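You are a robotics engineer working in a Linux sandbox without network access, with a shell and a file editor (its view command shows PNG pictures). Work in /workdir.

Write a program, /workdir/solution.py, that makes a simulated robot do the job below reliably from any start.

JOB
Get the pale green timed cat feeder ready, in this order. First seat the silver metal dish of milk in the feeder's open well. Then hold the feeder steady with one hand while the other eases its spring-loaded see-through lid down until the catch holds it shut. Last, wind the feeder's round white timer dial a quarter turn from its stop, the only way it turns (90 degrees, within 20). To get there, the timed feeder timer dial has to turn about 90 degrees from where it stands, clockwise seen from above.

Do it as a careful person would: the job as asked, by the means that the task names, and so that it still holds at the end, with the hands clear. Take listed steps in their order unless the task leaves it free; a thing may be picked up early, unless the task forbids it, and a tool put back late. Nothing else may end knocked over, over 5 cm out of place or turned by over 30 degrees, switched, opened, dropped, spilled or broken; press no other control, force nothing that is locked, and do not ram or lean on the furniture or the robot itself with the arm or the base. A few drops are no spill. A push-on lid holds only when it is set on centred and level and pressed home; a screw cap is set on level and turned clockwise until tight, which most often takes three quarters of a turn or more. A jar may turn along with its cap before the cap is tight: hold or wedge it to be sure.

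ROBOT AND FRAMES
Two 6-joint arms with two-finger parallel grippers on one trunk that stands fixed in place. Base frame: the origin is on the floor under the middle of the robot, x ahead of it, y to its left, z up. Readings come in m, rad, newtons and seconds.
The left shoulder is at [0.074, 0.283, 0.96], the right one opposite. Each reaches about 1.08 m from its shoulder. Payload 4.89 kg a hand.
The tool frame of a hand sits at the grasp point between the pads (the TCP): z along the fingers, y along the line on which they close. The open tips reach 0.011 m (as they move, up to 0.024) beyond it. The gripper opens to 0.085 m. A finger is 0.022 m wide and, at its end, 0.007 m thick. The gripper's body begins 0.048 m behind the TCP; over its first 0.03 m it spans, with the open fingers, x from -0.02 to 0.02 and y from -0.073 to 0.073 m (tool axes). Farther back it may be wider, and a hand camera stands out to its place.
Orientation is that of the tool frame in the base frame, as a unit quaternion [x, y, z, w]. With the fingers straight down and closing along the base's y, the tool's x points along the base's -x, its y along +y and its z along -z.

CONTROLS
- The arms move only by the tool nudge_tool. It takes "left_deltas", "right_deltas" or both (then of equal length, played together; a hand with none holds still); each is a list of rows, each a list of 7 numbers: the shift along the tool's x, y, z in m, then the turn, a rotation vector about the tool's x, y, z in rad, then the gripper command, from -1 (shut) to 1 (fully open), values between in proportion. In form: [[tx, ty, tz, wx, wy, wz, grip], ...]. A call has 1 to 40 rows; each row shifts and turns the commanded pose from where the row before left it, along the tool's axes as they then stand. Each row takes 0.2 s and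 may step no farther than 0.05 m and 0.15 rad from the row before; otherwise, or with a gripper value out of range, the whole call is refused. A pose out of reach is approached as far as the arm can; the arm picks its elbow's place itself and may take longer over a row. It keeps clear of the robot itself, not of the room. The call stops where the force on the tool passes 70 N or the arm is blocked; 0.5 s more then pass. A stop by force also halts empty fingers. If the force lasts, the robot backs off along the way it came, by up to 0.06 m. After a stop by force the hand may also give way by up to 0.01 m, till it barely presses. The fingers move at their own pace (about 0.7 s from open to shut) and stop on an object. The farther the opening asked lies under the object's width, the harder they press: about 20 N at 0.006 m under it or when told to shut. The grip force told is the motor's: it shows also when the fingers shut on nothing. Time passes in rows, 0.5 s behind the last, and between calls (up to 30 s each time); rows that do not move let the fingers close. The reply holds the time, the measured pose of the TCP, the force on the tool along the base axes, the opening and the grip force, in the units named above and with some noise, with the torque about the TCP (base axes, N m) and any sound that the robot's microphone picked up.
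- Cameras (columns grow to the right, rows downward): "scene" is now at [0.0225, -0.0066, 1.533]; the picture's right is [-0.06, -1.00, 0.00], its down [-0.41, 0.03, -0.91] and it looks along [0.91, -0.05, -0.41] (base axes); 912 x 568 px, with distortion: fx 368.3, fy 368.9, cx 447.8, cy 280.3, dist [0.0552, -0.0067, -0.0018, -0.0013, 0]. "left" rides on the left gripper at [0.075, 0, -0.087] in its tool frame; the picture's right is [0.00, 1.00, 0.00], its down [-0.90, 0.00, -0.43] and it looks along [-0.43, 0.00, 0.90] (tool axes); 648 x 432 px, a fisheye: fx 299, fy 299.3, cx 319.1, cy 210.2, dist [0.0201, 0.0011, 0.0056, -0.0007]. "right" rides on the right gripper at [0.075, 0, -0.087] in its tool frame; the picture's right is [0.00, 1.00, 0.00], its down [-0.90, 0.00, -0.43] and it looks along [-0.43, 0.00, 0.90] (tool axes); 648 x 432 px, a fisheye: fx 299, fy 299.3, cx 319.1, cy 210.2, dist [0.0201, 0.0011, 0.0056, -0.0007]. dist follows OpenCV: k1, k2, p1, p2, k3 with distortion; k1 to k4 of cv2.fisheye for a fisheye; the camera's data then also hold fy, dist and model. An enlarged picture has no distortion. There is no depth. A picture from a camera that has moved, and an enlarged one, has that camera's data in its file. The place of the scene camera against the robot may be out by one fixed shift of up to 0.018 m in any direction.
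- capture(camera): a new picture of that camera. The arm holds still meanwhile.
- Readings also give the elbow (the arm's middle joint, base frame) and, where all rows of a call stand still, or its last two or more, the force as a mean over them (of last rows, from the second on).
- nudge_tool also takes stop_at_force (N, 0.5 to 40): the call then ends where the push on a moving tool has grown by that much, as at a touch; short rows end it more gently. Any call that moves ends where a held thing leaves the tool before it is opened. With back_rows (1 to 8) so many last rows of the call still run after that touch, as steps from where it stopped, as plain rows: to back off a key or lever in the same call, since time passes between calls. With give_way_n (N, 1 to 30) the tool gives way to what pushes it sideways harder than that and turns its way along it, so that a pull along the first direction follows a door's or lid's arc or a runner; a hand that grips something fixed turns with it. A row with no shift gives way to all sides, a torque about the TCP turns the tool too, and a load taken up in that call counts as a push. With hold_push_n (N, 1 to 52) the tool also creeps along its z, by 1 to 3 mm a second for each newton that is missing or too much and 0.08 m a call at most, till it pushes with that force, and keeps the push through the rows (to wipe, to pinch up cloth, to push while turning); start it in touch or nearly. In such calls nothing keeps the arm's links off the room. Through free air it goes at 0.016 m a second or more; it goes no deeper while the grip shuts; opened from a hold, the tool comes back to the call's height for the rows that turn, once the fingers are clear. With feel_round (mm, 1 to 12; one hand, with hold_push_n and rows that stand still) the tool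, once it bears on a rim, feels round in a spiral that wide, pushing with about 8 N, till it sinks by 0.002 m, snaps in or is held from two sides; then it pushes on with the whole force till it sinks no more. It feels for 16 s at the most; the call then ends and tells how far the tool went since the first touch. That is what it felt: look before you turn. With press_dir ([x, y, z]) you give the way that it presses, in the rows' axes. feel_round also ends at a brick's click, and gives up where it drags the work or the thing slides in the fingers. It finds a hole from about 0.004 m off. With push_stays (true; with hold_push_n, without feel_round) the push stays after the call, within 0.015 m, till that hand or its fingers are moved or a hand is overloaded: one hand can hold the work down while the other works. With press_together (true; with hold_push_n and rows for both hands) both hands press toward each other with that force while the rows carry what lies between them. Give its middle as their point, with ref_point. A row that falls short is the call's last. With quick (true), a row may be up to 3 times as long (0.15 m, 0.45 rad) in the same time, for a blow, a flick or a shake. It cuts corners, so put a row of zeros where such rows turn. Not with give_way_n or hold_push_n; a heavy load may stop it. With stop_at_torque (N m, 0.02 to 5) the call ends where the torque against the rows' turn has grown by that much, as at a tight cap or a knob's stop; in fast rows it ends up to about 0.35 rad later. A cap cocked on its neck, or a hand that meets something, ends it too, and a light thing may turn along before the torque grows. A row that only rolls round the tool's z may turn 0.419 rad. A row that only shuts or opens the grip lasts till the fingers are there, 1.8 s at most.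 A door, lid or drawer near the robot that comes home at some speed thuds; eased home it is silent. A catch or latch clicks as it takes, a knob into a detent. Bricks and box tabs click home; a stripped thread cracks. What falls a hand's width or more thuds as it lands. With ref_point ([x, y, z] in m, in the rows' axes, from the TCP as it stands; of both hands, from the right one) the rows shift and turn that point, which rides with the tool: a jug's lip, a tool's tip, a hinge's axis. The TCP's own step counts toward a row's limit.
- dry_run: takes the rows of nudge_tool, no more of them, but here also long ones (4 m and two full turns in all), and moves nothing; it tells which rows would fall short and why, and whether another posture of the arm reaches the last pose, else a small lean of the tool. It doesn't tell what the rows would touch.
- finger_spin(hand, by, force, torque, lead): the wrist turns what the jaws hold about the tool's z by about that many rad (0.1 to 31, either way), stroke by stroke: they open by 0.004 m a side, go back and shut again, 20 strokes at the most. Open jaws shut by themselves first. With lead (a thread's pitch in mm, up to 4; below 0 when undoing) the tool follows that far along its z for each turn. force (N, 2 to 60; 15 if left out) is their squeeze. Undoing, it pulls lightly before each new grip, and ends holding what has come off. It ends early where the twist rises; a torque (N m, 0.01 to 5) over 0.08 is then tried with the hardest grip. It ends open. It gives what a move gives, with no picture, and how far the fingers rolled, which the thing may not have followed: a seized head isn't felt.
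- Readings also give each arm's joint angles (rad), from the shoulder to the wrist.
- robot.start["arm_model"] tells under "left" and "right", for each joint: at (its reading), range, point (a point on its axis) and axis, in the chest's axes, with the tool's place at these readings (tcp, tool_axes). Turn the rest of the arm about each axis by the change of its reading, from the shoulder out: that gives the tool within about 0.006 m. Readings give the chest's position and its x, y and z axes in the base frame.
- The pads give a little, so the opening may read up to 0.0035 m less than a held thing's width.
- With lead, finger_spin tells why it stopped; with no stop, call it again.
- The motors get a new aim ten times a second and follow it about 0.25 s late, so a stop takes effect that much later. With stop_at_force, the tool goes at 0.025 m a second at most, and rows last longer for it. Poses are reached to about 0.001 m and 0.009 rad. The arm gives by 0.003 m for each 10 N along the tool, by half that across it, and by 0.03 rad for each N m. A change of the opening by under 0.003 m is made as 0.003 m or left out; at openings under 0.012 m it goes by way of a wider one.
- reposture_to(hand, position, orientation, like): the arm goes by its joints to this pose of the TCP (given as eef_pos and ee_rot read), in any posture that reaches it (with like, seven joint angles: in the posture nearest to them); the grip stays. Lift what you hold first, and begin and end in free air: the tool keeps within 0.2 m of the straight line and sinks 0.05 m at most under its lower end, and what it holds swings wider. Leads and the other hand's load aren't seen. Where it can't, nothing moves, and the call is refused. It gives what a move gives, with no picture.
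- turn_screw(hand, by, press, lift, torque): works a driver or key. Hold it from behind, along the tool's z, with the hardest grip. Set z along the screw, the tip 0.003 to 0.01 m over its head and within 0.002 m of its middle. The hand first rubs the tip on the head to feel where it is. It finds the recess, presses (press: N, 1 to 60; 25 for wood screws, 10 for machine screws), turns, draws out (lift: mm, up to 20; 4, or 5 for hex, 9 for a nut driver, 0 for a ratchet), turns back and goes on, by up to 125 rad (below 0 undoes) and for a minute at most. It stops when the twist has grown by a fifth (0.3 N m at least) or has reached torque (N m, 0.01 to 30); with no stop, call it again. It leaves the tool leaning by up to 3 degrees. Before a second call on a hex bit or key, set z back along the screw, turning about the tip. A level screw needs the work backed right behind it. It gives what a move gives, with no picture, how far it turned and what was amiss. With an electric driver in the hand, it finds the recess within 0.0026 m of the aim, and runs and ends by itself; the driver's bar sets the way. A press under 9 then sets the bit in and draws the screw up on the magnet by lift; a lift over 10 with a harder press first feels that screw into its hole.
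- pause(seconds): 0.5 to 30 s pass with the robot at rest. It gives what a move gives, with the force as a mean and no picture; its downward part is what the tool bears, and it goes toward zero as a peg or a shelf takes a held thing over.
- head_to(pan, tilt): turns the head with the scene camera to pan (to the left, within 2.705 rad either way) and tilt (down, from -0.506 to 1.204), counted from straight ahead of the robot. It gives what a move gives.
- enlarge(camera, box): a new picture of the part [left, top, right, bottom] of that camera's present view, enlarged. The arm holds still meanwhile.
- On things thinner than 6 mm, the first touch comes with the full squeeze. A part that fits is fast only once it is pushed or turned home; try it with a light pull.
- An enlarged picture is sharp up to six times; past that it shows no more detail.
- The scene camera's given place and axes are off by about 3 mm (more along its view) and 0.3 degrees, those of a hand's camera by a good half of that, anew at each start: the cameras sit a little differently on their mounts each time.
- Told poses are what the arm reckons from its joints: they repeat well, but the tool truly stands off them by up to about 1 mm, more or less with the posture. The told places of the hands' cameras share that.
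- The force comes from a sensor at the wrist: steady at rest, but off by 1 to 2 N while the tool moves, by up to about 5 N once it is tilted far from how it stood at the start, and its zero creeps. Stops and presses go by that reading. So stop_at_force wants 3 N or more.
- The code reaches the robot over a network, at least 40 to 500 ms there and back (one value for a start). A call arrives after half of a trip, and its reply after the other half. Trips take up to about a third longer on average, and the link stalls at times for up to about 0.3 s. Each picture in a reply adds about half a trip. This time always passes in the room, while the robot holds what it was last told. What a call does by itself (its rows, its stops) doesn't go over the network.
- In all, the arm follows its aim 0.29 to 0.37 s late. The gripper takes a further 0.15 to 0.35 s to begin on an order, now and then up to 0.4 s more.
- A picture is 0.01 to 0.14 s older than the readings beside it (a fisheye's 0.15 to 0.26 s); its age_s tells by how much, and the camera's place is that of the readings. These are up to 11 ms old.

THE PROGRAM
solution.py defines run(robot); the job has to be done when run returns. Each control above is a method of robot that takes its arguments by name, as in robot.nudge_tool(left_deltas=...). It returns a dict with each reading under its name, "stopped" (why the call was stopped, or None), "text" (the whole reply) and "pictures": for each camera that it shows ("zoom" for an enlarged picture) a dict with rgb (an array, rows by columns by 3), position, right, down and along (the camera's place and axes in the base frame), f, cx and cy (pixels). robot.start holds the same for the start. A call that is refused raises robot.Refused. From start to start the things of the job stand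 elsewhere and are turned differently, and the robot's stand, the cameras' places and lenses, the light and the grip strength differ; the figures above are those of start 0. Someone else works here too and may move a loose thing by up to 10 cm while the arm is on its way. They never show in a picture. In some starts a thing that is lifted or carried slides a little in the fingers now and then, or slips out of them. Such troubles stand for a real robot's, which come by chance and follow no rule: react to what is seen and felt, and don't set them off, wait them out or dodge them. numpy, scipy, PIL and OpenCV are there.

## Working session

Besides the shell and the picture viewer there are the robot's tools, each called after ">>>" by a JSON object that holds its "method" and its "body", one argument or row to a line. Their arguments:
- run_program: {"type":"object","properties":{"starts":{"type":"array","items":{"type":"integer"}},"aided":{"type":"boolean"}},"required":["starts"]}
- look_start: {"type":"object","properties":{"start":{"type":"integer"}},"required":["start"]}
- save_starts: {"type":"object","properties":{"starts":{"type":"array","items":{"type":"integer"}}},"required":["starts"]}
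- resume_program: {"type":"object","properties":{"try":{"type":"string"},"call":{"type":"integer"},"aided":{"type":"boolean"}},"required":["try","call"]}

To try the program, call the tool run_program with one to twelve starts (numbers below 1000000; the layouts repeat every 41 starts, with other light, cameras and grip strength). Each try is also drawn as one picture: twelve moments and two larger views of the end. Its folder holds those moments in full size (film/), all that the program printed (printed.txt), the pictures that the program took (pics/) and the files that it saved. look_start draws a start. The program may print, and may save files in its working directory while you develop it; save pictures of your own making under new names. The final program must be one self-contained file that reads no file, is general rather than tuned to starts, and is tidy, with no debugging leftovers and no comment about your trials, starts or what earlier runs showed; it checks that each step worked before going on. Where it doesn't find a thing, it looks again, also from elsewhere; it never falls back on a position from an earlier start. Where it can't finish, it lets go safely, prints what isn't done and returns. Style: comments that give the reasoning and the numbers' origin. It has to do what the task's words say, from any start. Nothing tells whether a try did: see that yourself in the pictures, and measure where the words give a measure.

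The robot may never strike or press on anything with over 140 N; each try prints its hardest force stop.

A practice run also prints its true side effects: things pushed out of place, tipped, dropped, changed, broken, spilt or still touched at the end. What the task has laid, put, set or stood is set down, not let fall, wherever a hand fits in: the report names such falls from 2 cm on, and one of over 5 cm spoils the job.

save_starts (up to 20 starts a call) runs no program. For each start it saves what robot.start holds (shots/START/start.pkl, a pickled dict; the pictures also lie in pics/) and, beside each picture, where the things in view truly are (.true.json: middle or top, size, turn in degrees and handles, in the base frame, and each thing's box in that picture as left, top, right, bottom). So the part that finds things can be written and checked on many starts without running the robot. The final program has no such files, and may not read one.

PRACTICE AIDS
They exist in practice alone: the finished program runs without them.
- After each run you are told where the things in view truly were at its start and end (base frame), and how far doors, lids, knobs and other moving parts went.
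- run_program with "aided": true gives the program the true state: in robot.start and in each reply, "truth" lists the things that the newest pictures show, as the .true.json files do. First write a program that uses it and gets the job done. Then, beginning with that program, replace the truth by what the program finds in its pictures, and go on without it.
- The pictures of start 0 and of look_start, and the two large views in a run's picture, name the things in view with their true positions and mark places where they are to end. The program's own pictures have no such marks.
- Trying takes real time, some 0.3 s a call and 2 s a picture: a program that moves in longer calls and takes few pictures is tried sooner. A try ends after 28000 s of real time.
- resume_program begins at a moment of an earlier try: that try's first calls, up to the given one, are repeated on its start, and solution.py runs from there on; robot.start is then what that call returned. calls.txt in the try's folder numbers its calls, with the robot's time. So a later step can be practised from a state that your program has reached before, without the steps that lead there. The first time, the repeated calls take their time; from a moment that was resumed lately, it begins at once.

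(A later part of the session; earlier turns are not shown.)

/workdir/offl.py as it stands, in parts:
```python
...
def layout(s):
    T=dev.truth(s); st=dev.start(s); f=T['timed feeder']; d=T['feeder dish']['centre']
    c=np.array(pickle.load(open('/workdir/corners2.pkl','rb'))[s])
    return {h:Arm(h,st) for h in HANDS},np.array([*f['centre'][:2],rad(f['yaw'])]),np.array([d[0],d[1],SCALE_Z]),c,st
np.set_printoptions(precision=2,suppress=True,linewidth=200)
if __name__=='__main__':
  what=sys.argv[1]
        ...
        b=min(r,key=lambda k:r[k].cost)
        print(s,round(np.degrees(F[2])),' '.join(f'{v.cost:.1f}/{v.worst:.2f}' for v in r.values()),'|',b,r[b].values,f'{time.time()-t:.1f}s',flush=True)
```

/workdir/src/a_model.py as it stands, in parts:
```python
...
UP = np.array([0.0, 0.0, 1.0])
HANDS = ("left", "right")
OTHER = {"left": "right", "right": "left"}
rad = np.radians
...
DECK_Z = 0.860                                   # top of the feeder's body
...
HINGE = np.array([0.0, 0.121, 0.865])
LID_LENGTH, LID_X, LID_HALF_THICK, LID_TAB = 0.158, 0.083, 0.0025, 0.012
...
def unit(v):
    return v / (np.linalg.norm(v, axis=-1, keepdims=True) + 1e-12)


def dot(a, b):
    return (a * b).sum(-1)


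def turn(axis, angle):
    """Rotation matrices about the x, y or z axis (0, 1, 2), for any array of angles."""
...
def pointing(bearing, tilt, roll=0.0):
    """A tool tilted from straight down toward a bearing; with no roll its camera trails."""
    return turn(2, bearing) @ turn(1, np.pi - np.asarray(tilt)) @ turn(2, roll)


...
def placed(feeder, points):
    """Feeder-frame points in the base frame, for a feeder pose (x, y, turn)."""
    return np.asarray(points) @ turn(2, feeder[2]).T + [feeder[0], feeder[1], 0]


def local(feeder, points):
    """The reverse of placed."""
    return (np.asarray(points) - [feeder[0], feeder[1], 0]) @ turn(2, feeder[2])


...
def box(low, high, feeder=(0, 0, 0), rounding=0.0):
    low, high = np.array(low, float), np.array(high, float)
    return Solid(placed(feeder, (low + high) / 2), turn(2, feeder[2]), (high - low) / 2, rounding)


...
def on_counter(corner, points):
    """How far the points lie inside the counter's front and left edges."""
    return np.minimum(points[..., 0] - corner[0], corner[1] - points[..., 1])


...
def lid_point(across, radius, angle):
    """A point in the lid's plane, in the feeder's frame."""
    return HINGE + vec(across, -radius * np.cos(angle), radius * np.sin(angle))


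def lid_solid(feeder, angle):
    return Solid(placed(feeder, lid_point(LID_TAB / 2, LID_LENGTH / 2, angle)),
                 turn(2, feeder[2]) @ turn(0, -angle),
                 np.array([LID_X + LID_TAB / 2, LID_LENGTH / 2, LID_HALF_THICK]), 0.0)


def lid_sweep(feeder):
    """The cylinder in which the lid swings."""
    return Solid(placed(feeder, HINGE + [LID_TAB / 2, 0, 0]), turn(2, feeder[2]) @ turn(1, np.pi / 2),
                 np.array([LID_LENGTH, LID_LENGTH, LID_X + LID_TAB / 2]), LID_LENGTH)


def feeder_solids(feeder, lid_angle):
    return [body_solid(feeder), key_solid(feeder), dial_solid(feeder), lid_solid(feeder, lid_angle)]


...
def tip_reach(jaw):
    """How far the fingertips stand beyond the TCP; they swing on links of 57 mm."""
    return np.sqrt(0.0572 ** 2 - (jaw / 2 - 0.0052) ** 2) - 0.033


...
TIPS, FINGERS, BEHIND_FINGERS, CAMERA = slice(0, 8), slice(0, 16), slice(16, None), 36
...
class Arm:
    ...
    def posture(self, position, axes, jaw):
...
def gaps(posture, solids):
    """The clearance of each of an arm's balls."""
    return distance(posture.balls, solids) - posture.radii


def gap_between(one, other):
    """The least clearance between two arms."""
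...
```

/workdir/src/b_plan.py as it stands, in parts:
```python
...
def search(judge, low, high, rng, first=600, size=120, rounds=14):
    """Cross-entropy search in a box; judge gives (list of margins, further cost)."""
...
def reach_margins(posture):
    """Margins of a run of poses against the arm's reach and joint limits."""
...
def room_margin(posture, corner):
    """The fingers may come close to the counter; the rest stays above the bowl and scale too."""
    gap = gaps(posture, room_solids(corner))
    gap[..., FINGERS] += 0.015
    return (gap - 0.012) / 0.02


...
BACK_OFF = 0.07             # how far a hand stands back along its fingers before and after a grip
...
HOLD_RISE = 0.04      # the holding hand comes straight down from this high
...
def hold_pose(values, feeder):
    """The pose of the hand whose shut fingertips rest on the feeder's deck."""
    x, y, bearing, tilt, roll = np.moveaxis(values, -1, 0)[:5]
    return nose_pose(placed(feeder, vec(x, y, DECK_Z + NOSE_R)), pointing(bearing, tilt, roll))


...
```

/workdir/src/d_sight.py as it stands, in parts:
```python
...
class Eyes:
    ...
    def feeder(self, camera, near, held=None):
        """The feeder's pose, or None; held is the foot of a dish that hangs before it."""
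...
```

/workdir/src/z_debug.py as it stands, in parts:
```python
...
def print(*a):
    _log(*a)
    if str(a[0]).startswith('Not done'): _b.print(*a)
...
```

```bash
cd /workdir && ls runs | tail -30; cat runs/012_start22/log.txt | cut -c1-220; cat runs/012_start22/printed.txt; cat lid.txt | cut -c1-150
```

```text
007_start0
008_start1
009_start1
010_start0
010_start2
010_start21
010_start34
010_start6
010_start8
011_start10
011_start11
011_start12
011_start3
011_start4
011_start5
011_start7
011_start9
012_start13
012_start14
012_start15
012_start16
012_start17
012_start18
012_start19
012_start20
012_start22
012_start23
013_start22
014_start22
015_start22
2.1 travel<park l 7 [0.45 0.4  1.15] w 0.0851 F [0.3, 1.5, 0.5] Fo [0.3, -0.1, 0.6]  
4.5 travel<park r 8 [ 0.45 -0.4   1.15] w 0.0851 F [0.9, 1.1, 1.1] Fo [0.1, 1.5, 0.0]  
   SEE survey (array([0.725, 0.25 ]), array([0.876, 0.096, 1.932]), array([ 0.944, -0.169,  0.818])) None
10.8 travel<view l 15 [0.824 0.117 1.061] w 0.0851 F [0.0, 2.1, 0.6] Fo [0.9, 1.6, 0.8]  
   SEE feeder 1 left ok [0.874 0.109 1.93 ] vs belief [-2.  12.7 -0.1] vs true None share 0.96 firm 10.6 n 68
15.2 travel<park l 15 [0.448 0.398 1.151] w 0.0851 F [0.6, 2.0, 0.8] Fo [1.0, 1.7, 0.3]  
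   plan ('right', 1, 0) (1.76, 0.44, array([ 3.279,  4.412, -0.235,  0.685, -0.107,  0.049,  0.045,  0.048,  0.017]))
19.5 set_jaw<travel r 1 [ 0.45 -0.4   1.15] w 0.0301 F [1.0, 1.6, 0.3] Fo [0.6, 1.7, 0.8]  
23.5 travel<take_dish r 16 [ 0.863 -0.186  0.924] w 0.0301 F [0.5, 1.0, 1.2] Fo [-0.1, 2.3, 0.1]  
   SEE feeder 2 scene ok [0.875 0.109 1.935] vs belief [1.2 0.2 0.3] vs true None share 0.92 firm 10.2 n 72
   SEE dish 3 right ok [ 0.943 -0.149  0.815] vs belief [ 1.   6.8 -3.5] vs true None tilt [-0.2 -0.8] share 1.00 n 35
25.9 take_dish<seat_dish r 4 [ 0.872 -0.172  0.891] w 0.0301 F [0.8, 1.0, 1.0] Fo [0.1, 2.1, 0.0]  
28.4 take_dish<seat_dish r 9 [ 0.882 -0.161  0.855] w 0.0301 F [0.8, 0.6, 1.3] Fo [0.1, 2.0, 0.1]  
29.8 set_jaw<take_dish r 1 [ 0.882 -0.161  0.855] w 0.0051 F [0.7, 1.1, 1.0] Fo [0.0, 1.9, 0.4]  
31.5 bring_dish<seat_dish r 5 [ 0.881 -0.161  0.88 ] w 0.0051 F [1.7, 0.9, -0.5] Fo [0.2, 1.9, 0.4]  
35.3 bring_dish<seat_dish r 15 [0.822 0.037 0.922] w 0.0051 F [1.1, -0.2, -0.1] Fo [-0.2, 1.9, 0.0]  
   SEE feeder 4 right ok [0.874 0.112 1.933] vs belief [-0.7  2.7 -0.1] vs true None share 0.92 firm 3.7 n 36
   SEE dish 5 right ok [0.834 0.102 0.883] vs belief [-4.   4.2  2.1] vs true None tilt [ 4.5 -1. ] share 0.84 n 21
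37.3 lower_dish<bring_dish r 2 [0.823 0.04  0.922] w 0.0051 F [0.8, -0.6, -0.2] Fo [-0.6, 1.7, -0.4]  
40.7 lower_dish<bring_dish r 13 [0.822 0.04  0.864] w 0.0051 F [0.7, 0.7, 1.0] Fo [-0.7, 1.9, -0.2]  
43.4 lower_dish<bring_dish r 16 [0.823 0.04  0.854] w 0.0051 F [0.5, 0.9, 1.6] Fo [-0.1, 1.9, 0.1] TOUCH 
45.4 set_jaw<release_dish r 1 [0.822 0.04  0.855] w 0.0128 F [-0.7, 0.0, 3.9] Fo [-0.2, 2.1, 0.1]  
47.1 back_off<release_dish r 5 [0.832 0.016 0.919] w 0.0128 F [0.7, 0.2, 0.9] Fo [-0.5, 1.7, 0.0]  
   SEE feeder 6 right ok [0.874 0.11  1.913] vs belief [-0.2 -1.7 -1.2] vs true None share 0.95 firm 5.2 n 52
   SEE dish 7 right ok [0.837 0.099 0.809] vs belief [-0.7 -0.7 -3.8] vs true None tilt [-0.2  0.1] share 1.00 n 35
   plan left (0.01, 1.0, array([ 0.023, -0.112, -0.536,  0.24 , -1.974,  2.425,  0.05 ,  0.11 ,  0.887,  0.881,  1.034, -0.033,  0.019, -0.008, -0.057,  0.031]))
55.6 travel<park r 21 [ 0.449 -0.399  1.149] w 0.0128 F [1.8, 1.0, 0.9] Fo [-0.1, 2.1, 0.0]  
57.5 set_jaw<travel l 1 [0.448 0.398 1.151] w 0.0 F [-0.4, 1.7, 0.1] Fo [2.0, 1.1, 0.6]  
62.4 travel<hold_feeder l 20 [0.968 0.172 0.925] w 0.0 F [-0.3, 1.1, 1.3] Fo [1.1, 0.8, 1.1]  
   SEE feeder 8 left ok [0.875 0.11  1.939] vs belief [ 1.3 -0.6  1.5] vs true None share 0.93 firm 4.6 n 43
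64.3 hold_feeder<shut_lid l 4 [0.969 0.174 0.898] w 0.0 F [0.5, 1.1, 0.3] Fo [1.3, 1.1, 1.1]  
66.8 hold_feeder<shut_lid l 14 [0.967 0.174 0.886] w 0.0 F [0.1, 1.3, 1.8] Fo [0.4, 0.9, 1.3] TOUCH 
68.6 hold_feeder<shut_lid l 5 [0.968 0.173 0.886] w 0.0 F [0.6, 1.4, 8.3] Fo [0.7, 1.1, 1.1]  
69.9 set_jaw<travel r 1 [ 0.449 -0.399  1.149] w 0.0 F [0.5, 1.1, 1.1] Fo [0.1, 1.2, 8.4]  
73.7 travel<ease_lid r 15 [0.625 0.032 0.992] w 0.0 F [2.3, 1.3, 2.1] Fo [0.2, 0.6, 8.5]  
77.5 ease_lid<shut_lid r 15 [0.659 0.074 0.947] w 0.0 F [1.1, 1.2, 2.7] Fo [-0.2, 0.8, 8.2]  
82.0 ease_lid<shut_lid r 19 [0.866 0.12  0.898] w 0.0 F [2.2, 1.1, 1.4] Fo [0.3, 1.4, 8.3]  {'heard': 'click'}
84.4 ease_lid<shut_lid r 11 [0.867 0.12  0.89 ] w 0.0 F [2.7, 2.6, 4.4] Fo [0.2, 1.2, 8.1] TOUCH 
86.0 ease_lid<shut_lid r 4 [0.869 0.119 0.926] w 0.0 F [1.5, 1.6, 1.0] Fo [0.6, 1.3, 8.3]  
91.9 travel<park r 22 [ 0.45  -0.402  1.148] w 0.0 F [1.4, 1.4, 0.8] Fo [0.4, 1.8, 8.6]  
93.4 shut_lid<<module> l 4 [0.968 0.174 0.921] w 0.0 F [-0.1, 0.6, 0.2] Fo [1.3, 1.3, 0.7]  
   plan left (0.22, 0.95, array([0.536, 0.468]))
97.3 travel<take_dial l 10 [0.96  0.103 0.94 ] w 0.0464 F [0.7, 1.6, 0.8] Fo [2.2, 1.7, 0.7]  
   SEE feeder 9 left ok [0.875 0.109 1.919] vs belief [-0.9 -0.8 -1.1] vs true None share 0.86 firm 2.0 n 44
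99.3 take_dial<wind_dial l 4 [0.959 0.1   0.919] w 0.0464 F [1.0, 1.4, 1.1] Fo [2.3, 1.7, 0.6]  
101.5 take_dial<wind_dial l 7 [0.958 0.101 0.889] w 0.0464 F [0.6, 1.5, 0.6] Fo [2.1, 1.7, 0.6]  
103.1 set_jaw<take_dial l 1 [0.958 0.102 0.889] w 0.0282 F [0.0, 3.6, 0.3] Fo [2.0, 1.6, 0.4]  
106.6 wind_dial<<module> l 14 [0.962 0.109 0.889] w 0.0282 F [0.3, -0.1, -0.1] Fo [2.0, 1.2, 0.6]  
109.0 leave<wind_dial l 5 [0.924 0.122 0.971] w 0.0461 F [-0.8, 1.3, -0.5] Fo [1.2, 0.9, 0.7]  
0 -90 50.1/-1.61 1.3/0.34 | right [ 0.07 -0.06  1.24  1.07  3.01  2.17 -0.07  0.13 -0.95  0.96 -1.65  0.01 -0.04 -0.06 -0.52 -0.71] 2.4s
1 -84 55.8/-1.73 0.0/0.98 | right [ 0.01 -0.07  0.87  0.33  1.04  2.13 -0.07  0.14 -1.    0.94  1.29  0.03 -0.02 -0.03 -0.14  0.16] 2.2s
2 -178 0.0/0.93 67.3/-3.84 | left [ 0.01 -0.08 -0.22  0.28 -0.87  2.33  0.05  0.1   0.55  1.01 -1.19  0.01 -0.    0.02  0.01  0.27] 2.1s
3 -95 0.0/1.08 0.1/0.94 | left [ 0.01 -0.09 -0.58  0.   -1.33  2.26  0.07  0.11  1.28  1.02 -1.26 -0.01  0.    0.02 -0.06  0.06] 2.2s
4 -78 22.8/-1.31 0.0/0.96 | right [ 0.01 -0.08  0.55  0.37 -0.56  2.12 -0.04  0.15 -1.09  0.67 -0.91 -0.02 -0.02 -0.2  -0.16  0.23] 2.3s
5 -91 50.2/-1.81 0.4/0.52 | right [ 0.01 -0.07  0.32  0.56 -1.5   2.07 -0.08  0.15 -0.92  0.97 -1.69  0.04 -0.04 -0.25 -0.37  0.38] 2.5s
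6 48 0.9/0.47 0.1/0.99 | right [-0.07 -0.1   0.37  0.52  0.48  2.16  0.02  0.15 -0.64  0.33 -2.26 -0.03 -0.04 -0.    0.03  0.02] 2.9s
7 180 0.0/0.98 0.5/0.37 | left [ 0.01 -0.07 -0.99  0.02  0.1   2.28  0.03  0.1   0.78  0.79 -1.09 -0.03  0.01  0.01  0.03  0.02] 2.4s
8 140 0.0/1.03 5.3/0.05 | left [ 0.01 -0.11 -1.25  0.   -0.82  2.2  -0.02  0.11  1.31  0.76  1.27 -0.01  0.01 -0.   -0.   -0.  ] 2.6s
9 145 0.0/0.99 60.7/-2.27 | left [ 0.01 -0.1  -0.42  0.27 -0.24  2.29  0.06  0.13  0.4   0.84 -1.37 -0.07 -0.02  0.03 -0.04 -0.02] 2.4s
10 151 0.0/1.01 39.2/-1.40 | left [ 0.01 -0.09 -0.43  0.26 -0.4   2.32  0.01  0.11  0.69  0.82 -1.25 -0.04 -0.01 -0.03 -0.04  0.01] 2.3s
11 18 0.0/0.99 0.0/1.00 | right [-0.01 -0.11  0.62  0.04 -0.41  2.19  0.02  0.12 -0.63  0.64 -2.   -0.02 -0.01 -0.    0.02 -0.01] 2.3s
12 -60 56.6/-1.36 0.0/1.02 | right [ 0.02 -0.11  0.98  0.02 -0.51  2.24 -0.07  0.14 -0.91  0.81 -1.77  0.03 -0.04 -0.04 -0.04  0.  ] 2.2s
13 177 0.0/1.02 0.2/0.99 | left [ 0.07 -0.11 -1.43  0.   -1.69  2.07  0.01  0.11  0.86  0.79  1.66 -0.02  0.01  0.    0.01 -0.  ] 2.3s
14 -101 0.0/1.01 0.8/0.39 | left [ 0.01 -0.11 -1.61  0.03 -2.5   2.19  0.07  0.14  1.05  1.03 -1.43 -0.01 -0.01 -0.   -0.15  0.03] 2.3s
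15 84 3.2/0.21 0.7/0.53 | right [-0.07 -0.07  0.85  1.04 -1.76  2.06 -0.01  0.13 -0.39  0.71 -0.77  0.01 -0.   -0.15 -0.12 -0.65] 2.4s
16 -29 101.7/-4.28 0.0/0.96 | right [-0.01 -0.11  0.55  0.23 -1.23  2.12 -0.02  0.15 -0.93  0.56 -3.05 -0.04 -0.03 -0.   -0.31 -0.04] 2.3s
17 -91 0.2/0.84 0.1/0.91 | right [ 0.01 -0.08  0.09  0.65  2.12  2.12 -0.06  0.15 -0.34  0.27 -0.3  -0.01 -0.05  0.43 -0.41 -0.15] 2.2s
18 -35 42.8/-1.58 0.0/1.02 | right [-0.07 -0.11 -0.02  0.05 -1.86  2.05 -0.04  0.15 -1.14  0.42  1.55  0.02 -0.04 -0.02 -0.06  0.01] 2.1s
19 6 0.0/0.95 0.0/1.02 | right [ 0.01 -0.1   1.55  0.   -0.83  2.22 -0.04  0.11 -0.73  0.67 -2.03  0.02 -0.   -0.   -0.   -0.  ] 2.1s
20 -130 0.0/0.99 33.1/-1.56 | left [ 0.01 -0.11  0.11  0.   -0.36  2.29  0.07  0.11  0.92  0.89 -1.03 -0.04 -0.01  0.   -0.04  0.02] 2.1s
21 129 0.5/0.57 105.8/-4.20 | left [ 0.03 -0.11 -0.36  0.43 -3.1   2.24  0.06  0.13 -0.02  1.02  1.3  -0.08 -0.02  0.44 -0.26 -0.22] 2.1s
22 111 0.0/1.00 1.0/0.34 | left [ 0.01 -0.1  -0.54  0.23  1.52  2.23  0.05  0.13  1.21  0.78 -1.86 -0.04 -0.03  0.02 -0.01  0.  ] 2.0s
23 -72 26.5/-1.36 0.0/0.97 | right [ 0.02 -0.11 -0.26  0.36  0.27  2.15 -0.07  0.15 -0.87  0.42  1.54  0.   -0.04 -0.2  -0.17 -0.04] 2.0s
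24 -82 65.1/-2.24 0.1/0.97 | right [ 0.01 -0.08  0.94  0.53  2.77  2.15 -0.07  0.14 -0.94  0.88 -1.9   0.01 -0.   -0.23 -0.11  0.03] 2.0s
25 18 0.1/0.86 0.0/1.00 | right [-0.07 -0.11  0.54  0.08 -0.9   2.15  0.04  0.13 -0.71  0.29  1.3  -0.01 -0.01 -0.02  0.02  0.01] 2.1s
26 79 1.4/0.35 0.1/0.97 | right [-0.07 -0.07  0.89  0.64 -1.71  2.38  0.05  0.15 -0.68  0.09  0.2  -0.06 -0.04 -0.05  0.19 -0.1 ] 2.1s
27 179 0.0/1.00 0.3/0.65 | left [ 0.01 -0.08 -1.07  0.02 -1.81  2.2  -0.02  0.1   0.93  0.72 -1.12 -0.05  0.01 -0.02  0.02 -0.01] 2.1s
28 -100 0.1/0.94 0.7/0.51 | left [ 0.06 -0.11 -1.05  0.54  0.51  2.14  0.07  0.15  1.1   0.97  1.69 -0.03 -0.02  0.55 -0.46  0.44] 2.1s
29 -8 10.9/-0.20 0.0/0.98 | right [-0.07 -0.11  0.89  0.13 -1.24  2.15 -0.01  0.14 -0.85  0.24  0.26 -0.03 -0.03 -0.13 -0.07 -0.05] 2.7s
30 105 0.0/1.03 0.1/0.93 | left [-0.   -0.11 -1.66  0.   -0.14  2.14 -0.04  0.13  0.91  0.77  1.27  0.03 -0.01  0.   -0.   -0.  ] 2.2s
31 -132 0.0/1.06 24.7/-1.43 | left [ 0.   -0.11 -0.34  0.   -0.88  2.15  0.07  0.13  0.81  0.87 -1.13 -0.02  0.    0.   -0.03  0.  ] 2.2s
32 96 0.0/1.02 0.1/0.99 | left [ 0.01 -0.1  -0.64  0.1   0.27  2.15 -0.03  0.12  0.9   0.76  1.29  0.02 -0.01 -0.   -0.02 -0.01] 2.1s
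33 82 0.0/1.02 0.0/0.97 | left [ 0.02 -0.11 -0.77  0.26  0.36  2.34 -0.04  0.13  0.6   0.98  1.38 -0.03  0.   -0.04 -0.13 -0.02] 2.1s
34 -105 33.4/-1.49 39.0/-1.44 | left [ 0.01 -0.1  -0.89  0.32  1.35  1.98  0.08  0.08  0.59  1.17  2.96 -0.02 -0.01  0.65 -0.35 -0.39] 2.1s
35 114 0.0/0.97 38.7/-1.96 | left [ 0.01 -0.07 -0.83  0.19  1.56  2.23  0.01  0.1   0.08  0.85 -1.46 -0.04  0.   -0.04 -0.05  0.03] 2.2s
36 -24 0.7/0.49 0.0/1.03 | right [-0.   -0.11  1.2   0.   -1.44  2.1   0.04  0.11 -1.25  0.57 -2.16 -0.03 -0.01  0.    0.    0.  ] 2.1s
37 -157 0.0/1.04 0.2/0.85 | left [ 0.01 -0.1  -0.56  0.    2.05  2.36  0.06  0.11  1.37  0.83 -1.06 -0.01  0.02  0.   -0.   -0.  ] 2.1s
38 -73 30.2/-1.80 0.0/1.00 | right [ 0.01 -0.1   0.88  0.07 -0.15  2.1  -0.06  0.15 -1.06  0.62 -0.88 -0.   -0.04 -0.05 -0.06 -0.04] 2.1s
39 2 2.0/0.30 0.0/1.00 | right [-0.07 -0.11  0.87  0.08  0.33  2.07 -0.    0.14 -0.66  0.29 -1.04 -0.   -0.03  0.01  0.   -0.  ] 2.1s
```

```bash
cd /workdir && rm -rf src_bak2 && cp -r src src_bak2 && cat > strad.py <<'EOF'
import sys,time
from offl import *
LID_JAW=float(sys.argv[1]); FIRST=rad(float(sys.argv[2]))
OVERLAP=0.010
LID_RIM=np.array([(-LID_X+OVERLAP,0.09),(-LID_X+OVERLAP,LID_LENGTH-OVERLAP),(0,LID_LENGTH-OVERLAP),(LID_X+LID_TAB-OVERLAP,LID_LENGTH-OVERLAP),(LID_X+LID_TAB-OVERLAP,0.137)])
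def lid_path(values, feeder, first, last, jaw, shares):
    place, flip, bearing, tilt, swing, lean = np.moveaxis(values[..., -6:], -1, 0)[..., None]
    across, radius = (np.interp(place, range(len(LID_RIM)), column) for column in LID_RIM.T)
    angle = first + shares * (last - first) + 0 * place
    normal = (turn(2, feeder[2]) @ turn(0, -angle))[..., 2]
    z = pointing(bearing + shares * swing, tilt + shares * lean)[..., 2]
    x = unit(np.cross(normal, z))
    y = np.cross(z, x)
    sin, cos = -dot(z, normal)[..., None], dot(y, normal)[..., None]
    tips = (placed(feeder, lid_point(across, radius, angle)) + jaw / 2 * np.abs(sin) * np.cross(x, normal)
            - OVERLAP / 2 * sin / np.maximum(cos, 0.3) * normal)
    lift = np.maximum(DECK_Z + 0.003 - (tips - (jaw / 2 + 0.007) * y)[..., 2], 0)
    flip = np.sign(flip)[..., None]
    return tips + lift[..., None] * UP - tip_reach(jaw) * z, np.stack([flip * x, flip * y, z], -1), angle + lift / radius

def lid_gaps(posture, feeder, angles):
    points = local(feeder, posture.balls) - HINGE
    return gaps(posture._replace(balls=points @ turn(0, -angles) + HINGE), [lid_solid((0, 0, 0), 0)])

NAMES='hreach hbend hroll preach pbend proll hroom proom hkey hsweep hbody overhang entry play body key out press apart'.split()
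def plan_lid(holder, pusher, first, feeder, corner, rng, dbg=None):
    solids = feeder_solids(feeder, first)
    shares = np.linspace(0, 1, 8)
    def judge(values):
        p, axes = hold_pose(values[:, None], feeder)
        hold = holder.posture(p + [[0, 0, 0], [0, 0, HOLD_RISE]], np.repeat(axes, 2, 1), 0)
        held = hold._replace(balls=hold.balls[:, :1])
        p, axes, angles = lid_path(values, feeder, first, rad(6), LID_JAW, shares)
        out = p[:, -1:] - 0.028 * unit(axes[:, -1:, :, 2] * [1, 1, 0])
        way = np.concatenate([p[:, :1] - BACK_OFF * axes[:, :1, :, 2], p, out, out + HOLD_RISE * UP], 1)
        push = pusher.posture(way, axes[:, np.r_[0, :len(shares), -1, -1]], LID_JAW)
        clear = lid_gaps(push, feeder, np.concatenate([angles[:, :1], angles, 0 * angles[:, :2]], 1))
        margins = reach_margins(hold) + reach_margins(push) + [
            room_margin(hold, corner), room_margin(push, corner),
            (gaps(hold, solids[1:3]) - 0.006) / 0.008,                     # off the key and the dial
            (gaps(hold, [lid_sweep(feeder)]) - 0.004) / 0.008,
            (gaps(held, solids[:1])[..., BEHIND_FINGERS] - 0.002) / 0.008,
            (on_counter(corner, hold.balls[:, 0, 0]) + 0.02) / 0.04,       # no press on an overhang
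            (clear[:, :2] - 0.003) / 0.005,
            (clear[:, 2:-2] - 0.002) / 0.005,
            (gaps(push, solids[:1])[..., 8:] - 0.002) / 0.005,
            (gaps(push, solids[1:3]) - 0.005) / 0.008,
            (clear[:, -2:] - 0.003) / 0.005,
            clear[:,0,0]*0+1,
            (gap_between(push._replace(balls=push.balls[:, 1::2]), held) - 0.012) / 0.025]
        return margins, 0.2 * values[:, 3] ** 2 + 0.1 * (values[:, -2:] ** 2).sum(1)
    hold_way, push_way = holder.bearing(feeder), pusher.bearing(feeder)
    ranges = [(-0.07, 0.07), (-0.112, -0.05), (hold_way - 1.5, hold_way + 1.5), (0, 1.2), (-np.pi, np.pi),
              (0, 4), (-1, 1), (push_way - 1.6, push_way + 1.6), (0, 1.3), (-1, 1), (-0.7, 0.9)]
    plan = search(judge, *np.transpose(ranges), rng, first=1200, size=100, rounds=45)
    m=[float(np.min(k)) for k in judge(plan.values[None])[0]]
    return plan, ' '.join(f'{n}:{v:.2f}' for n,v in zip(NAMES,m) if v<0.6)
if __name__=='__main__':
  for s in (map(int,sys.argv[3:]) if len(sys.argv)>3 else range(40)):
    arms,F,D,C,st=layout(s); rng=np.random.default_rng(0); t=time.time()
    r={(h,k):plan_lid(arms[h],arms[OTHER[h]],FIRST,F,C,rng) for h in HANDS for k in range(2)}
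    b=min(r,key=lambda k:r[k][0].cost)
    print(s,round(np.degrees(F[2])),F[:2],' '.join(f'{v.cost:.1f}/{v.worst:.2f}' for v,_ in r.values()),'|',b[0][0],r[b][0].values[5:],r[b][1],flush=True)
EOF
export OMP_NUM_THREADS=1; (python3 strad.py 0.045 105 > s105.txt &  python3 strad.py 0.045 62 > s62.txt; wait); cat s105.txt
```

```text
0 -90 [0.88 0.22] 34.8/-2.12 34.5/-2.11 0.0/1.00 0.0/0.96 | r [ 0.99  0.96 -0.98  0.8   0.2   0.04] 
1 -84 [0.87 0.22] 46.2/-2.57 46.1/-2.57 0.0/1.00 0.0/1.00 | r [ 1.02 -0.76 -0.92  0.92  0.08 -0.04] 
2 -178 [1.02 0.22] 0.4/0.36 3.1/0.18 55.6/-1.86 70.8/-1.92 | l [ 4.   -0.13  0.6   1.18  0.07  0.02] preach:0.36
3 -95 [0.75 0.19] 0.0/1.00 0.0/1.00 0.0/0.96 0.0/0.97 | l [ 2.93 -0.34  1.43  1.01 -0.    0.  ] 
4 -78 [0.82 0.13] 0.7/0.37 0.7/0.39 0.0/1.00 0.0/1.00 | r [ 0.81 -0.39 -1.28  0.85  0.   -0.  ] 
5 -91 [0.88 0.2 ] 25.6/-1.52 24.6/-1.48 0.1/0.91 0.2/0.88 | r [ 1.    0.09 -0.92  0.72  0.72  0.07] 
6 48 [0.96 0.1 ] 20.3/-1.20 19.1/-1.04 0.1/1.00 0.1/0.99 | r [ 0.13  0.05  0.36  1.14 -0.    0.02] 
7 180 [0.81 0.21] 0.0/1.00 0.0/1.00 7.4/-0.22 2.7/0.18 | l [ 3.64 -0.41 -0.03  1.29 -0.   -0.  ] 
8 140 [0.84 0.08] 0.0/1.00 0.0/1.00 39.5/-1.46 11.4/-0.25 | l [ 3.59 -0.37 -0.18  1.05  0.    0.  ] 
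9 145 [0.95 0.15] 0.1/0.85 0.1/0.84 60.9/-2.63 67.5/-2.13 | l [ 4.   -0.21 -0.13  1.22  0.22 -0.09] 
10 151 [0.96 0.14] 0.0/0.97 0.0/0.98 39.5/-2.29 50.8/-2.21 | l [ 3.95 -0.86  0.02  1.07 -0.03  0.04] 
11 18 [0.83 0.09] 0.0/1.00 0.0/1.00 0.0/1.00 0.0/1.00 | r [ 0.19  0.44  0.28  0.98 -0.   -0.  ] 
12 -60 [0.87 0.11] 62.8/-2.56 62.7/-2.56 0.0/1.00 0.0/1.00 | r [ 0.61 -0.03 -0.7   0.87  0.   -0.  ] 
13 177 [0.95 0.04] 0.0/1.00 0.0/1.00 7.3/-0.17 18.6/-1.05 | l [ 3.5  -0.05 -0.    0.89 -0.    0.  ] 
14 -101 [0.81 0.17] 0.0/1.00 0.0/1.00 0.0/1.00 0.1/0.97 | l [ 3.55 -0.81  0.89  1.26 -0.    0.  ] 
15 84 [0.93 0.18] 4.6/0.09 3.7/0.15 12.7/-0.47 12.2/-0.40 | l [ 0.28  0.67  1.55  0.69 -0.34  0.2 ] hreach:0.30 hroom:0.15 hkey:0.30 hsweep:0.33
16 -29 [0.93 0.16] 83.3/-4.34 91.3/-4.42 0.0/1.00 0.0/0.99 | r [ 0.95  0.16 -0.5   1.12 -0.01 -0.01] 
17 -91 [0.77 0.2 ] 0.0/1.00 0.0/1.00 0.0/1.00 0.0/1.00 | l [ 3.81 -0.93  1.06  0.98  0.   -0.  ] 
18 -35 [0.87 0.09] 3.2/0.14 5.1/0.06 0.0/1.00 0.0/1.00 | r [ 0.96  0.13 -0.28  0.93 -0.    0.  ] 
19 6 [0.77 0.15] 0.0/1.00 0.0/1.00 0.0/1.00 0.0/1.00 | r [ 0.38  0.97  0.03  0.93 -0.    0.  ] 
20 -130 [0.84 0.1 ] 0.0/1.00 0.0/1.00 0.6/0.59 0.4/0.62 | l [ 3.03 -0.43  0.86  1.24 -0.   -0.  ] 
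21 129 [0.96 0.11] 14.2/-0.29 14.4/-0.28 123.9/-3.85 110.1/-4.41 | l [ 4.   -0.64 -0.37  1.26  0.37 -0.13] preach:-0.14 overhang:0.34 play:0.31 out:-0.29
22 111 [0.88 0.11] 0.0/1.00 0.0/0.98 1.0/0.30 0.8/0.39 | l [0.85 0.81 1.57 0.95 0.01 0.01] 
23 -72 [0.8  0.13] 0.8/0.32 0.7/0.31 0.0/1.00 0.0/1.00 | r [ 1.01  0.16 -0.8   0.92  0.    0.  ] 
24 -82 [0.86 0.23] 55.4/-3.03 55.4/-3.01 0.0/0.98 0.0/1.00 | r [ 1.01 -0.92 -0.87  1.    0.19 -0.  ] 
25 18 [0.9  0.12] 0.1/0.75 8.4/-0.26 0.0/1.00 0.0/1.00 | r [ 0.54  0.92 -0.16  1.11  0.01  0.  ] 
26 79 [0.91 0.14] 11.7/-0.55 1.4/0.32 0.7/0.35 0.6/0.33 | r [ 3.48 -0.16 -1.86  0.92  0.26 -0.24] play:0.33
27 179 [0.74 0.22] 0.0/1.00 0.0/0.99 1.2/0.31 0.9/0.38 | l [ 3.98 -0.03 -0.07  1.28 -0.   -0.  ] 
28 -100 [0.83 0.07] 0.0/1.00 0.0/1.00 0.0/0.89 0.0/0.90 | l [ 3.21 -0.9   1.02  1.08  0.    0.  ] 
29 -8 [0.92 0.16] 1.0/0.30 1.0/0.30 0.0/0.99 0.0/0.99 | r [ 0.72  0.29 -0.13  0.89  0.02 -0.04] 
30 105 [0.8  0.23] 0.0/1.00 0.0/1.00 1.0/0.31 4.2/0.04 | l [ 0.26  0.86  1.88  0.9   0.   -0.  ] 
31 -132 [0.91 0.16] 0.0/1.00 0.0/1.00 3.4/0.14 0.3/0.98 | l [ 3.3  -0.15  0.73  0.88  0.   -0.  ] 
32 96 [0.85 0.19] 0.0/1.00 0.0/1.00 9.6/-0.39 9.7/-0.40 | l [ 0.39  0.92  1.3   1.07  0.   -0.01] 
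33 82 [0.83 0.08] 0.0/1.00 0.0/0.94 0.3/0.56 0.3/0.58 | l [ 0.    0.24  1.7   0.86 -0.   -0.02] 
34 -105 [0.91 0.2 ] 13.0/-0.69 13.0/-0.69 3.9/0.08 3.5/0.10 | r [ 2.1  -0.21 -0.26  0.66  0.02  0.01] preach:0.31 entry:0.10
35 114 [0.9 0.2] 0.0/0.88 0.0/1.00 40.1/-1.92 40.2/-1.98 | l [0.   0.77 1.48 1.02 0.04 0.02] 
36 -24 [0.78 0.15] 0.0/1.00 5.3/0.02 0.0/1.00 0.0/1.00 | r [ 0.42  0.25 -0.23  0.87 -0.   -0.  ] 
37 -157 [0.83 0.15] 0.0/1.00 0.0/1.00 1.2/0.31 0.1/0.92 | l [ 3.97 -0.81  1.02  1.27 -0.    0.  ] 
38 -73 [0.83 0.11] 9.3/-0.14 9.2/-0.14 0.0/1.00 0.0/1.00 | r [ 0.66 -0.04 -0.83  0.86 -0.    0.  ] 
39 2 [0.93 0.11] 8.5/-0.23 9.9/-0.36 0.0/1.00 0.0/0.99 | r [ 0.8   0.54  0.19  0.87 -0.02 -0.  ] 
```

```bash
cd /workdir && grep -E '^(2|15|21|26|34|9|5) ' s62.txt; export OMP_NUM_THREADS=1; (python3 strad.py 0.055 105 2 15 21 26 34 > a.txt &  python3 strad.py 0.036 105 > b.txt; wait); cat a.txt; awk '{print}' b.txt | grep ':'
```

```text
2 -178 [1.02 0.22] 0.4/0.36 0.4/0.36 78.0/-2.15 70.2/-2.66 | l [4.   0.87 0.61 1.15 0.04 0.04] preach:0.36
5 -91 [0.88 0.2 ] 0.0/1.00 0.0/1.00 0.0/0.99 0.0/0.99 | l [ 3.58 -0.45  0.96  1.04 -0.   -0.  ] 
9 145 [0.95 0.15] 0.1/0.85 0.1/0.77 65.7/-2.83 77.9/-2.20 | l [ 4.   -0.53 -0.07  1.12  0.16  0.01] 
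15 84 [0.93 0.18] 3.9/0.20 15.5/-0.66 10.8/-0.08 10.9/-0.11 | l [ 0.43 -0.96  0.79  1.3   0.59 -0.24] hreach:0.20 hroom:0.24 hkey:0.31 hsweep:0.33
21 129 [0.96 0.11] 14.6/-0.38 14.7/-0.36 124.4/-4.00 156.7/-5.01 | l [ 0.    0.12  1.52  1.13 -0.12  0.04] preach:-0.38 pbend:0.37 overhang:0.34 entry:0.38 play:0.29 out:0.00
26 79 [0.91 0.14] 1.7/0.30 1.8/0.31 0.7/0.32 0.7/0.36 | r [ 4.    0.31 -1.68  0.89  0.06 -0.21] play:0.36
34 -105 [0.91 0.2 ] 0.0/1.00 0.0/1.00 0.0/0.99 0.0/0.99 | l [ 3.01 -0.86  0.96  1.05  0.   -0.  ] 
2 -178 [1.02 0.22] 2.4/0.13 2.5/0.13 97.9/-3.35 69.9/-1.87 | l [ 4.   -0.16  0.57  1.27  0.09 -0.06] preach:0.13
15 84 [0.93 0.18] 5.6/0.11 3.7/0.17 6.4/-0.05 6.3/-0.04 | l [ 0.24  0.41  1.43  0.82 -0.55  0.17] hreach:0.17 hroom:0.29 hkey:0.30 hsweep:0.34
21 129 [0.96 0.11] 17.1/-0.57 13.4/-0.37 110.5/-4.38 107.1/-3.76 | l [ 0.    0.97  1.55  1.06 -0.21  0.07] preach:0.02 play:0.32 out:-0.37
26 79 [0.91 0.14] 7.4/-0.19 1.8/0.29 0.3/0.64 0.2/0.64 | r [ 4.   -0.12 -1.61  0.83 -0.01 -0.15] 
34 -105 [0.91 0.2 ] 16.1/-0.94 16.2/-0.94 1.1/0.30 1.1/0.30 | r [ 1.41  0.5  -0.26  0.66 -0.68  0.23] preach:0.36 entry:0.30
2 -178 [1.02 0.22] 0.3/0.54 0.2/0.55 68.8/-1.82 69.1/-1.88 | l [ 4.   -0.07  0.53  1.3   0.12 -0.11] preach:0.55
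5 -91 [0.88 0.2 ] 24.6/-1.27 24.6/-1.26 0.4/0.43 0.4/0.41 | r [ 1.02  0.13 -0.33  0.5   0.03  0.39] entry:0.43
15 84 [0.93 0.18] 5.0/0.06 15.6/-0.66 15.2/-0.60 25.6/-0.91 | l [0.53 0.8  1.26 0.58 0.09 0.48] hreach:0.29 hroom:0.06 hkey:0.32 hsweep:0.32
21 129 [0.96 0.11] 17.0/-0.31 17.5/-0.46 123.7/-3.73 107.0/-3.79 | l [ 4.   -1.   -0.38  1.3   0.36 -0.12] preach:-0.31 overhang:0.47 play:0.08 out:-0.13
26 79 [0.91 0.14] 11.8/-0.56 7.3/-0.21 2.7/0.18 48.1/-1.56 | r [ 4.   -0.3  -1.91  0.94  0.27 -0.24] proom:0.30 play:0.18
34 -105 [0.91 0.2 ] 10.8/-0.49 10.8/-0.50 8.7/-0.22 7.4/-0.15 | r [ 2.    0.33 -0.26  0.66  0.25  0.19] preach:0.30 hkey:0.36 hsweep:0.42 entry:-0.15
```

```bash
cd /workdir && cat > strad2.py <<'EOF'
import sys,time
from offl import *
LID_JAW=float(sys.argv[1]); FIRST=rad(float(sys.argv[2]))
OVERLAP=0.010
LID_RIM=np.array([(-0.073,0.07,0),(-0.073,0.14,0),(-0.065,0.148,90),(0.077,0.148,90),(0.085,0.143,180),(0.073,0.105,180),(0.073,0.07,180)])
def lid_path(values, feeder, first, last, jaw, shares):
    place, flip, bearing, tilt, swing, lean = np.moveaxis(values[..., -6:], -1, 0)[..., None]
    across, radius, way = (np.interp(place, range(len(LID_RIM)), column) for column in LID_RIM.T)
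    angle = first + shares * (last - first) + 0 * place
    inward, along, normal = np.moveaxis(turn(2, feeder[2]) @ turn(0, -angle) @ turn(2, rad(way)), -1, 0)
    z = pointing(bearing + shares * swing, tilt + shares * lean)[..., 2]
    y = unit(np.cross(z, along))
    x = np.cross(y, z)
    sin, cos = dot(y, inward)[..., None], dot(y, normal)[..., None]
    tips = (placed(feeder, lid_point(across, radius, angle)) + jaw / 2 * np.abs(sin) * inward
            - OVERLAP / 2 * sin / np.maximum(cos, 0.3) * normal)
    lift = np.maximum(DECK_Z + 0.003 + 0.011*np.abs(x[...,2]) - (tips - (jaw / 2 + 0.007) * y)[..., 2], 0)
    flip = np.sign(flip)[..., None]
    return tips + lift[..., None] * UP - tip_reach(jaw) * z, np.stack([flip * x, flip * y, z], -1), angle + lift / radius, inward, cos

LID=[box(HINGE+[-LID_X,-LID_LENGTH,-LID_HALF_THICK],HINGE+[LID_X,0,LID_HALF_THICK]),box(HINGE+[0,-LID_LENGTH,-LID_HALF_THICK],HINGE+[LID_X+LID_TAB,-0.127,LID_HALF_THICK])]
def lid_gaps(posture, feeder, angles):
    points = local(feeder, posture.balls) - HINGE
    return gaps(posture._replace(balls=points @ turn(0, -angles) + HINGE), LID)

NAMES='hreach hbend hroll preach pbend proll hroom proom hkey hsweep hbody overhang entry play body key out cos apart'.split()
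def plan_lid(holder, pusher, first, feeder, corner, rng, dbg=None):
    solids = feeder_solids(feeder, first)
    shares = np.linspace(0, 1, 8)
    def judge(values):
        p, axes = hold_pose(values[:, None], feeder)
        hold = holder.posture(p + [[0, 0, 0], [0, 0, HOLD_RISE]], np.repeat(axes, 2, 1), 0)
        held = hold._replace(balls=hold.balls[:, :1])
        p, axes, angles, inward, cos = lid_path(values, feeder, first, rad(6), LID_JAW, shares)
        out = p[:, -1:] - 0.028 * unit(inward[:, -1:] * [1, 1, 0])
        way = np.concatenate([p[:, :1] - BACK_OFF * axes[:, :1, :, 2], p, out, out + HOLD_RISE * UP], 1)
        push = pusher.posture(way, axes[:, np.r_[0, :len(shares), -1, -1]], LID_JAW)
        clear = lid_gaps(push, feeder, np.concatenate([angles[:, :1], angles, 0 * angles[:, :2]], 1))
        margins = reach_margins(hold) + reach_margins(push) + [
            room_margin(hold, corner), room_margin(push, corner),
            (gaps(hold, solids[1:3]) - 0.006) / 0.008,                     # off the key and the dial
            (gaps(hold, [lid_sweep(feeder)]) - 0.004) / 0.008,
            (gaps(held, solids[:1])[..., BEHIND_FINGERS] - 0.002) / 0.008,
            (on_counter(corner, hold.balls[:, 0, 0]) + 0.02) / 0.04,       # no press on an overhang
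            (clear[:, :2] - 0.003) / 0.005,
            (clear[:, 2:-2] - 0.002) / 0.005,
            (gaps(push, solids[:1])[..., 8:] - 0.002) / 0.005,
            (gaps(push, solids[1:3]) - 0.005) / 0.008,
            (clear[:, -2:] - 0.003) / 0.005,
            (cos-0.3)/0.2,
            (gap_between(push._replace(balls=push.balls[:, 1::2]), held) - 0.012) / 0.025]
        return margins, 0.2 * values[:, 3] ** 2 + 0.1 * (values[:, -2:] ** 2).sum(1)
    hold_way, push_way = holder.bearing(feeder), pusher.bearing(feeder)
    ranges = [(-0.07, 0.07), (-0.112, -0.05), (hold_way - 1.5, hold_way + 1.5), (0, 1.2), (-np.pi, np.pi),
              (0, 6), (-1, 1), (push_way - 1.6, push_way + 1.6), (0, 1.5), (-1, 1), (-0.7, 0.9)]
    plan = search(judge, *np.transpose(ranges), rng, first=1200, size=100, rounds=45)
    m=[float(np.min(k)) for k in judge(plan.values[None])[0]]
    return plan, ' '.join(f'{n}:{v:.2f}' for n,v in zip(NAMES,m) if v<0.6)
if __name__=='__main__':
  for s in (map(int,sys.argv[3:]) if len(sys.argv)>3 else range(40)):
    arms,F,D,C,st=layout(s); rng=np.random.default_rng(0); t=time.time()
    r={(h,k):plan_lid(arms[h],arms[OTHER[h]],FIRST,F,C,rng) for h in HANDS for k in range(2)}
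    b=min(r,key=lambda k:r[k][0].cost)
    print(s,round(np.degrees(F[2])),F[:2],' '.join(f'{v.cost:.1f}/{v.worst:.2f}' for v,_ in r.values()),'|',b[0][0],r[b][0].values[5:],r[b][1],flush=True)
EOF
export OMP_NUM_THREADS=1; (python3 strad2.py 0.045 105 $(seq 0 19) > a.txt &  python3 strad2.py 0.045 105 $(seq 20 39) > b.txt; wait); cat a.txt b.txt | grep -v ' $'; cat a.txt b.txt | grep -E '^(2|15|21|26|34|9|5) '
```

```text
15 84 [0.93 0.18] 12.1/-0.57 4.7/0.07 15.2/-0.21 1.8/0.30 | r [ 0.03  0.02  1.14  0.53 -0.54  0.71] hreach:0.30 hsweep:0.31 play:0.54 apart:0.49
34 -105 [0.91 0.2 ] 15.2/-0.86 9.6/-0.44 4.1/0.04 3.4/0.10 | r [ 2.51  0.27 -0.25  0.66 -0.27 -0.  ] preach:0.33 entry:0.10
2 -178 [1.02 0.22] 0.0/0.99 0.0/1.00 68.3/-1.85 72.0/-2.54 | l [ 5.23 -0.36  0.61  1.23 -0.02 -0.04] 
5 -91 [0.88 0.2 ] 15.1/-0.82 15.1/-0.82 0.1/0.80 0.1/0.83 | r [ 2.   -0.85 -0.83  0.64  0.07  0.16] 
9 145 [0.95 0.15] 0.0/0.98 0.0/0.99 69.8/-2.10 59.9/-2.49 | l [ 5.94 -0.47 -0.25  0.94  0.02  0.04] 
15 84 [0.93 0.18] 12.1/-0.57 4.7/0.07 15.2/-0.21 1.8/0.30 | r [ 0.03  0.02  1.14  0.53 -0.54  0.71] hreach:0.30 hsweep:0.31 play:0.54 apart:0.49
21 129 [0.96 0.11] 0.2/0.70 0.3/0.66 106.9/-3.72 144.7/-4.68 | l [ 5.56 -0.5  -0.3   1.22  0.16  0.03] 
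26 79 [0.91 0.14] 6.7/-0.15 1.6/0.31 0.4/0.57 0.2/1.00 | r [ 0.27  0.3   1.17  0.76 -0.49  0.35] 
34 -105 [0.91 0.2 ] 15.2/-0.86 9.6/-0.44 4.1/0.04 3.4/0.10 | r [ 2.51  0.27 -0.25  0.66 -0.27 -0.  ] preach:0.33 entry:0.10
```

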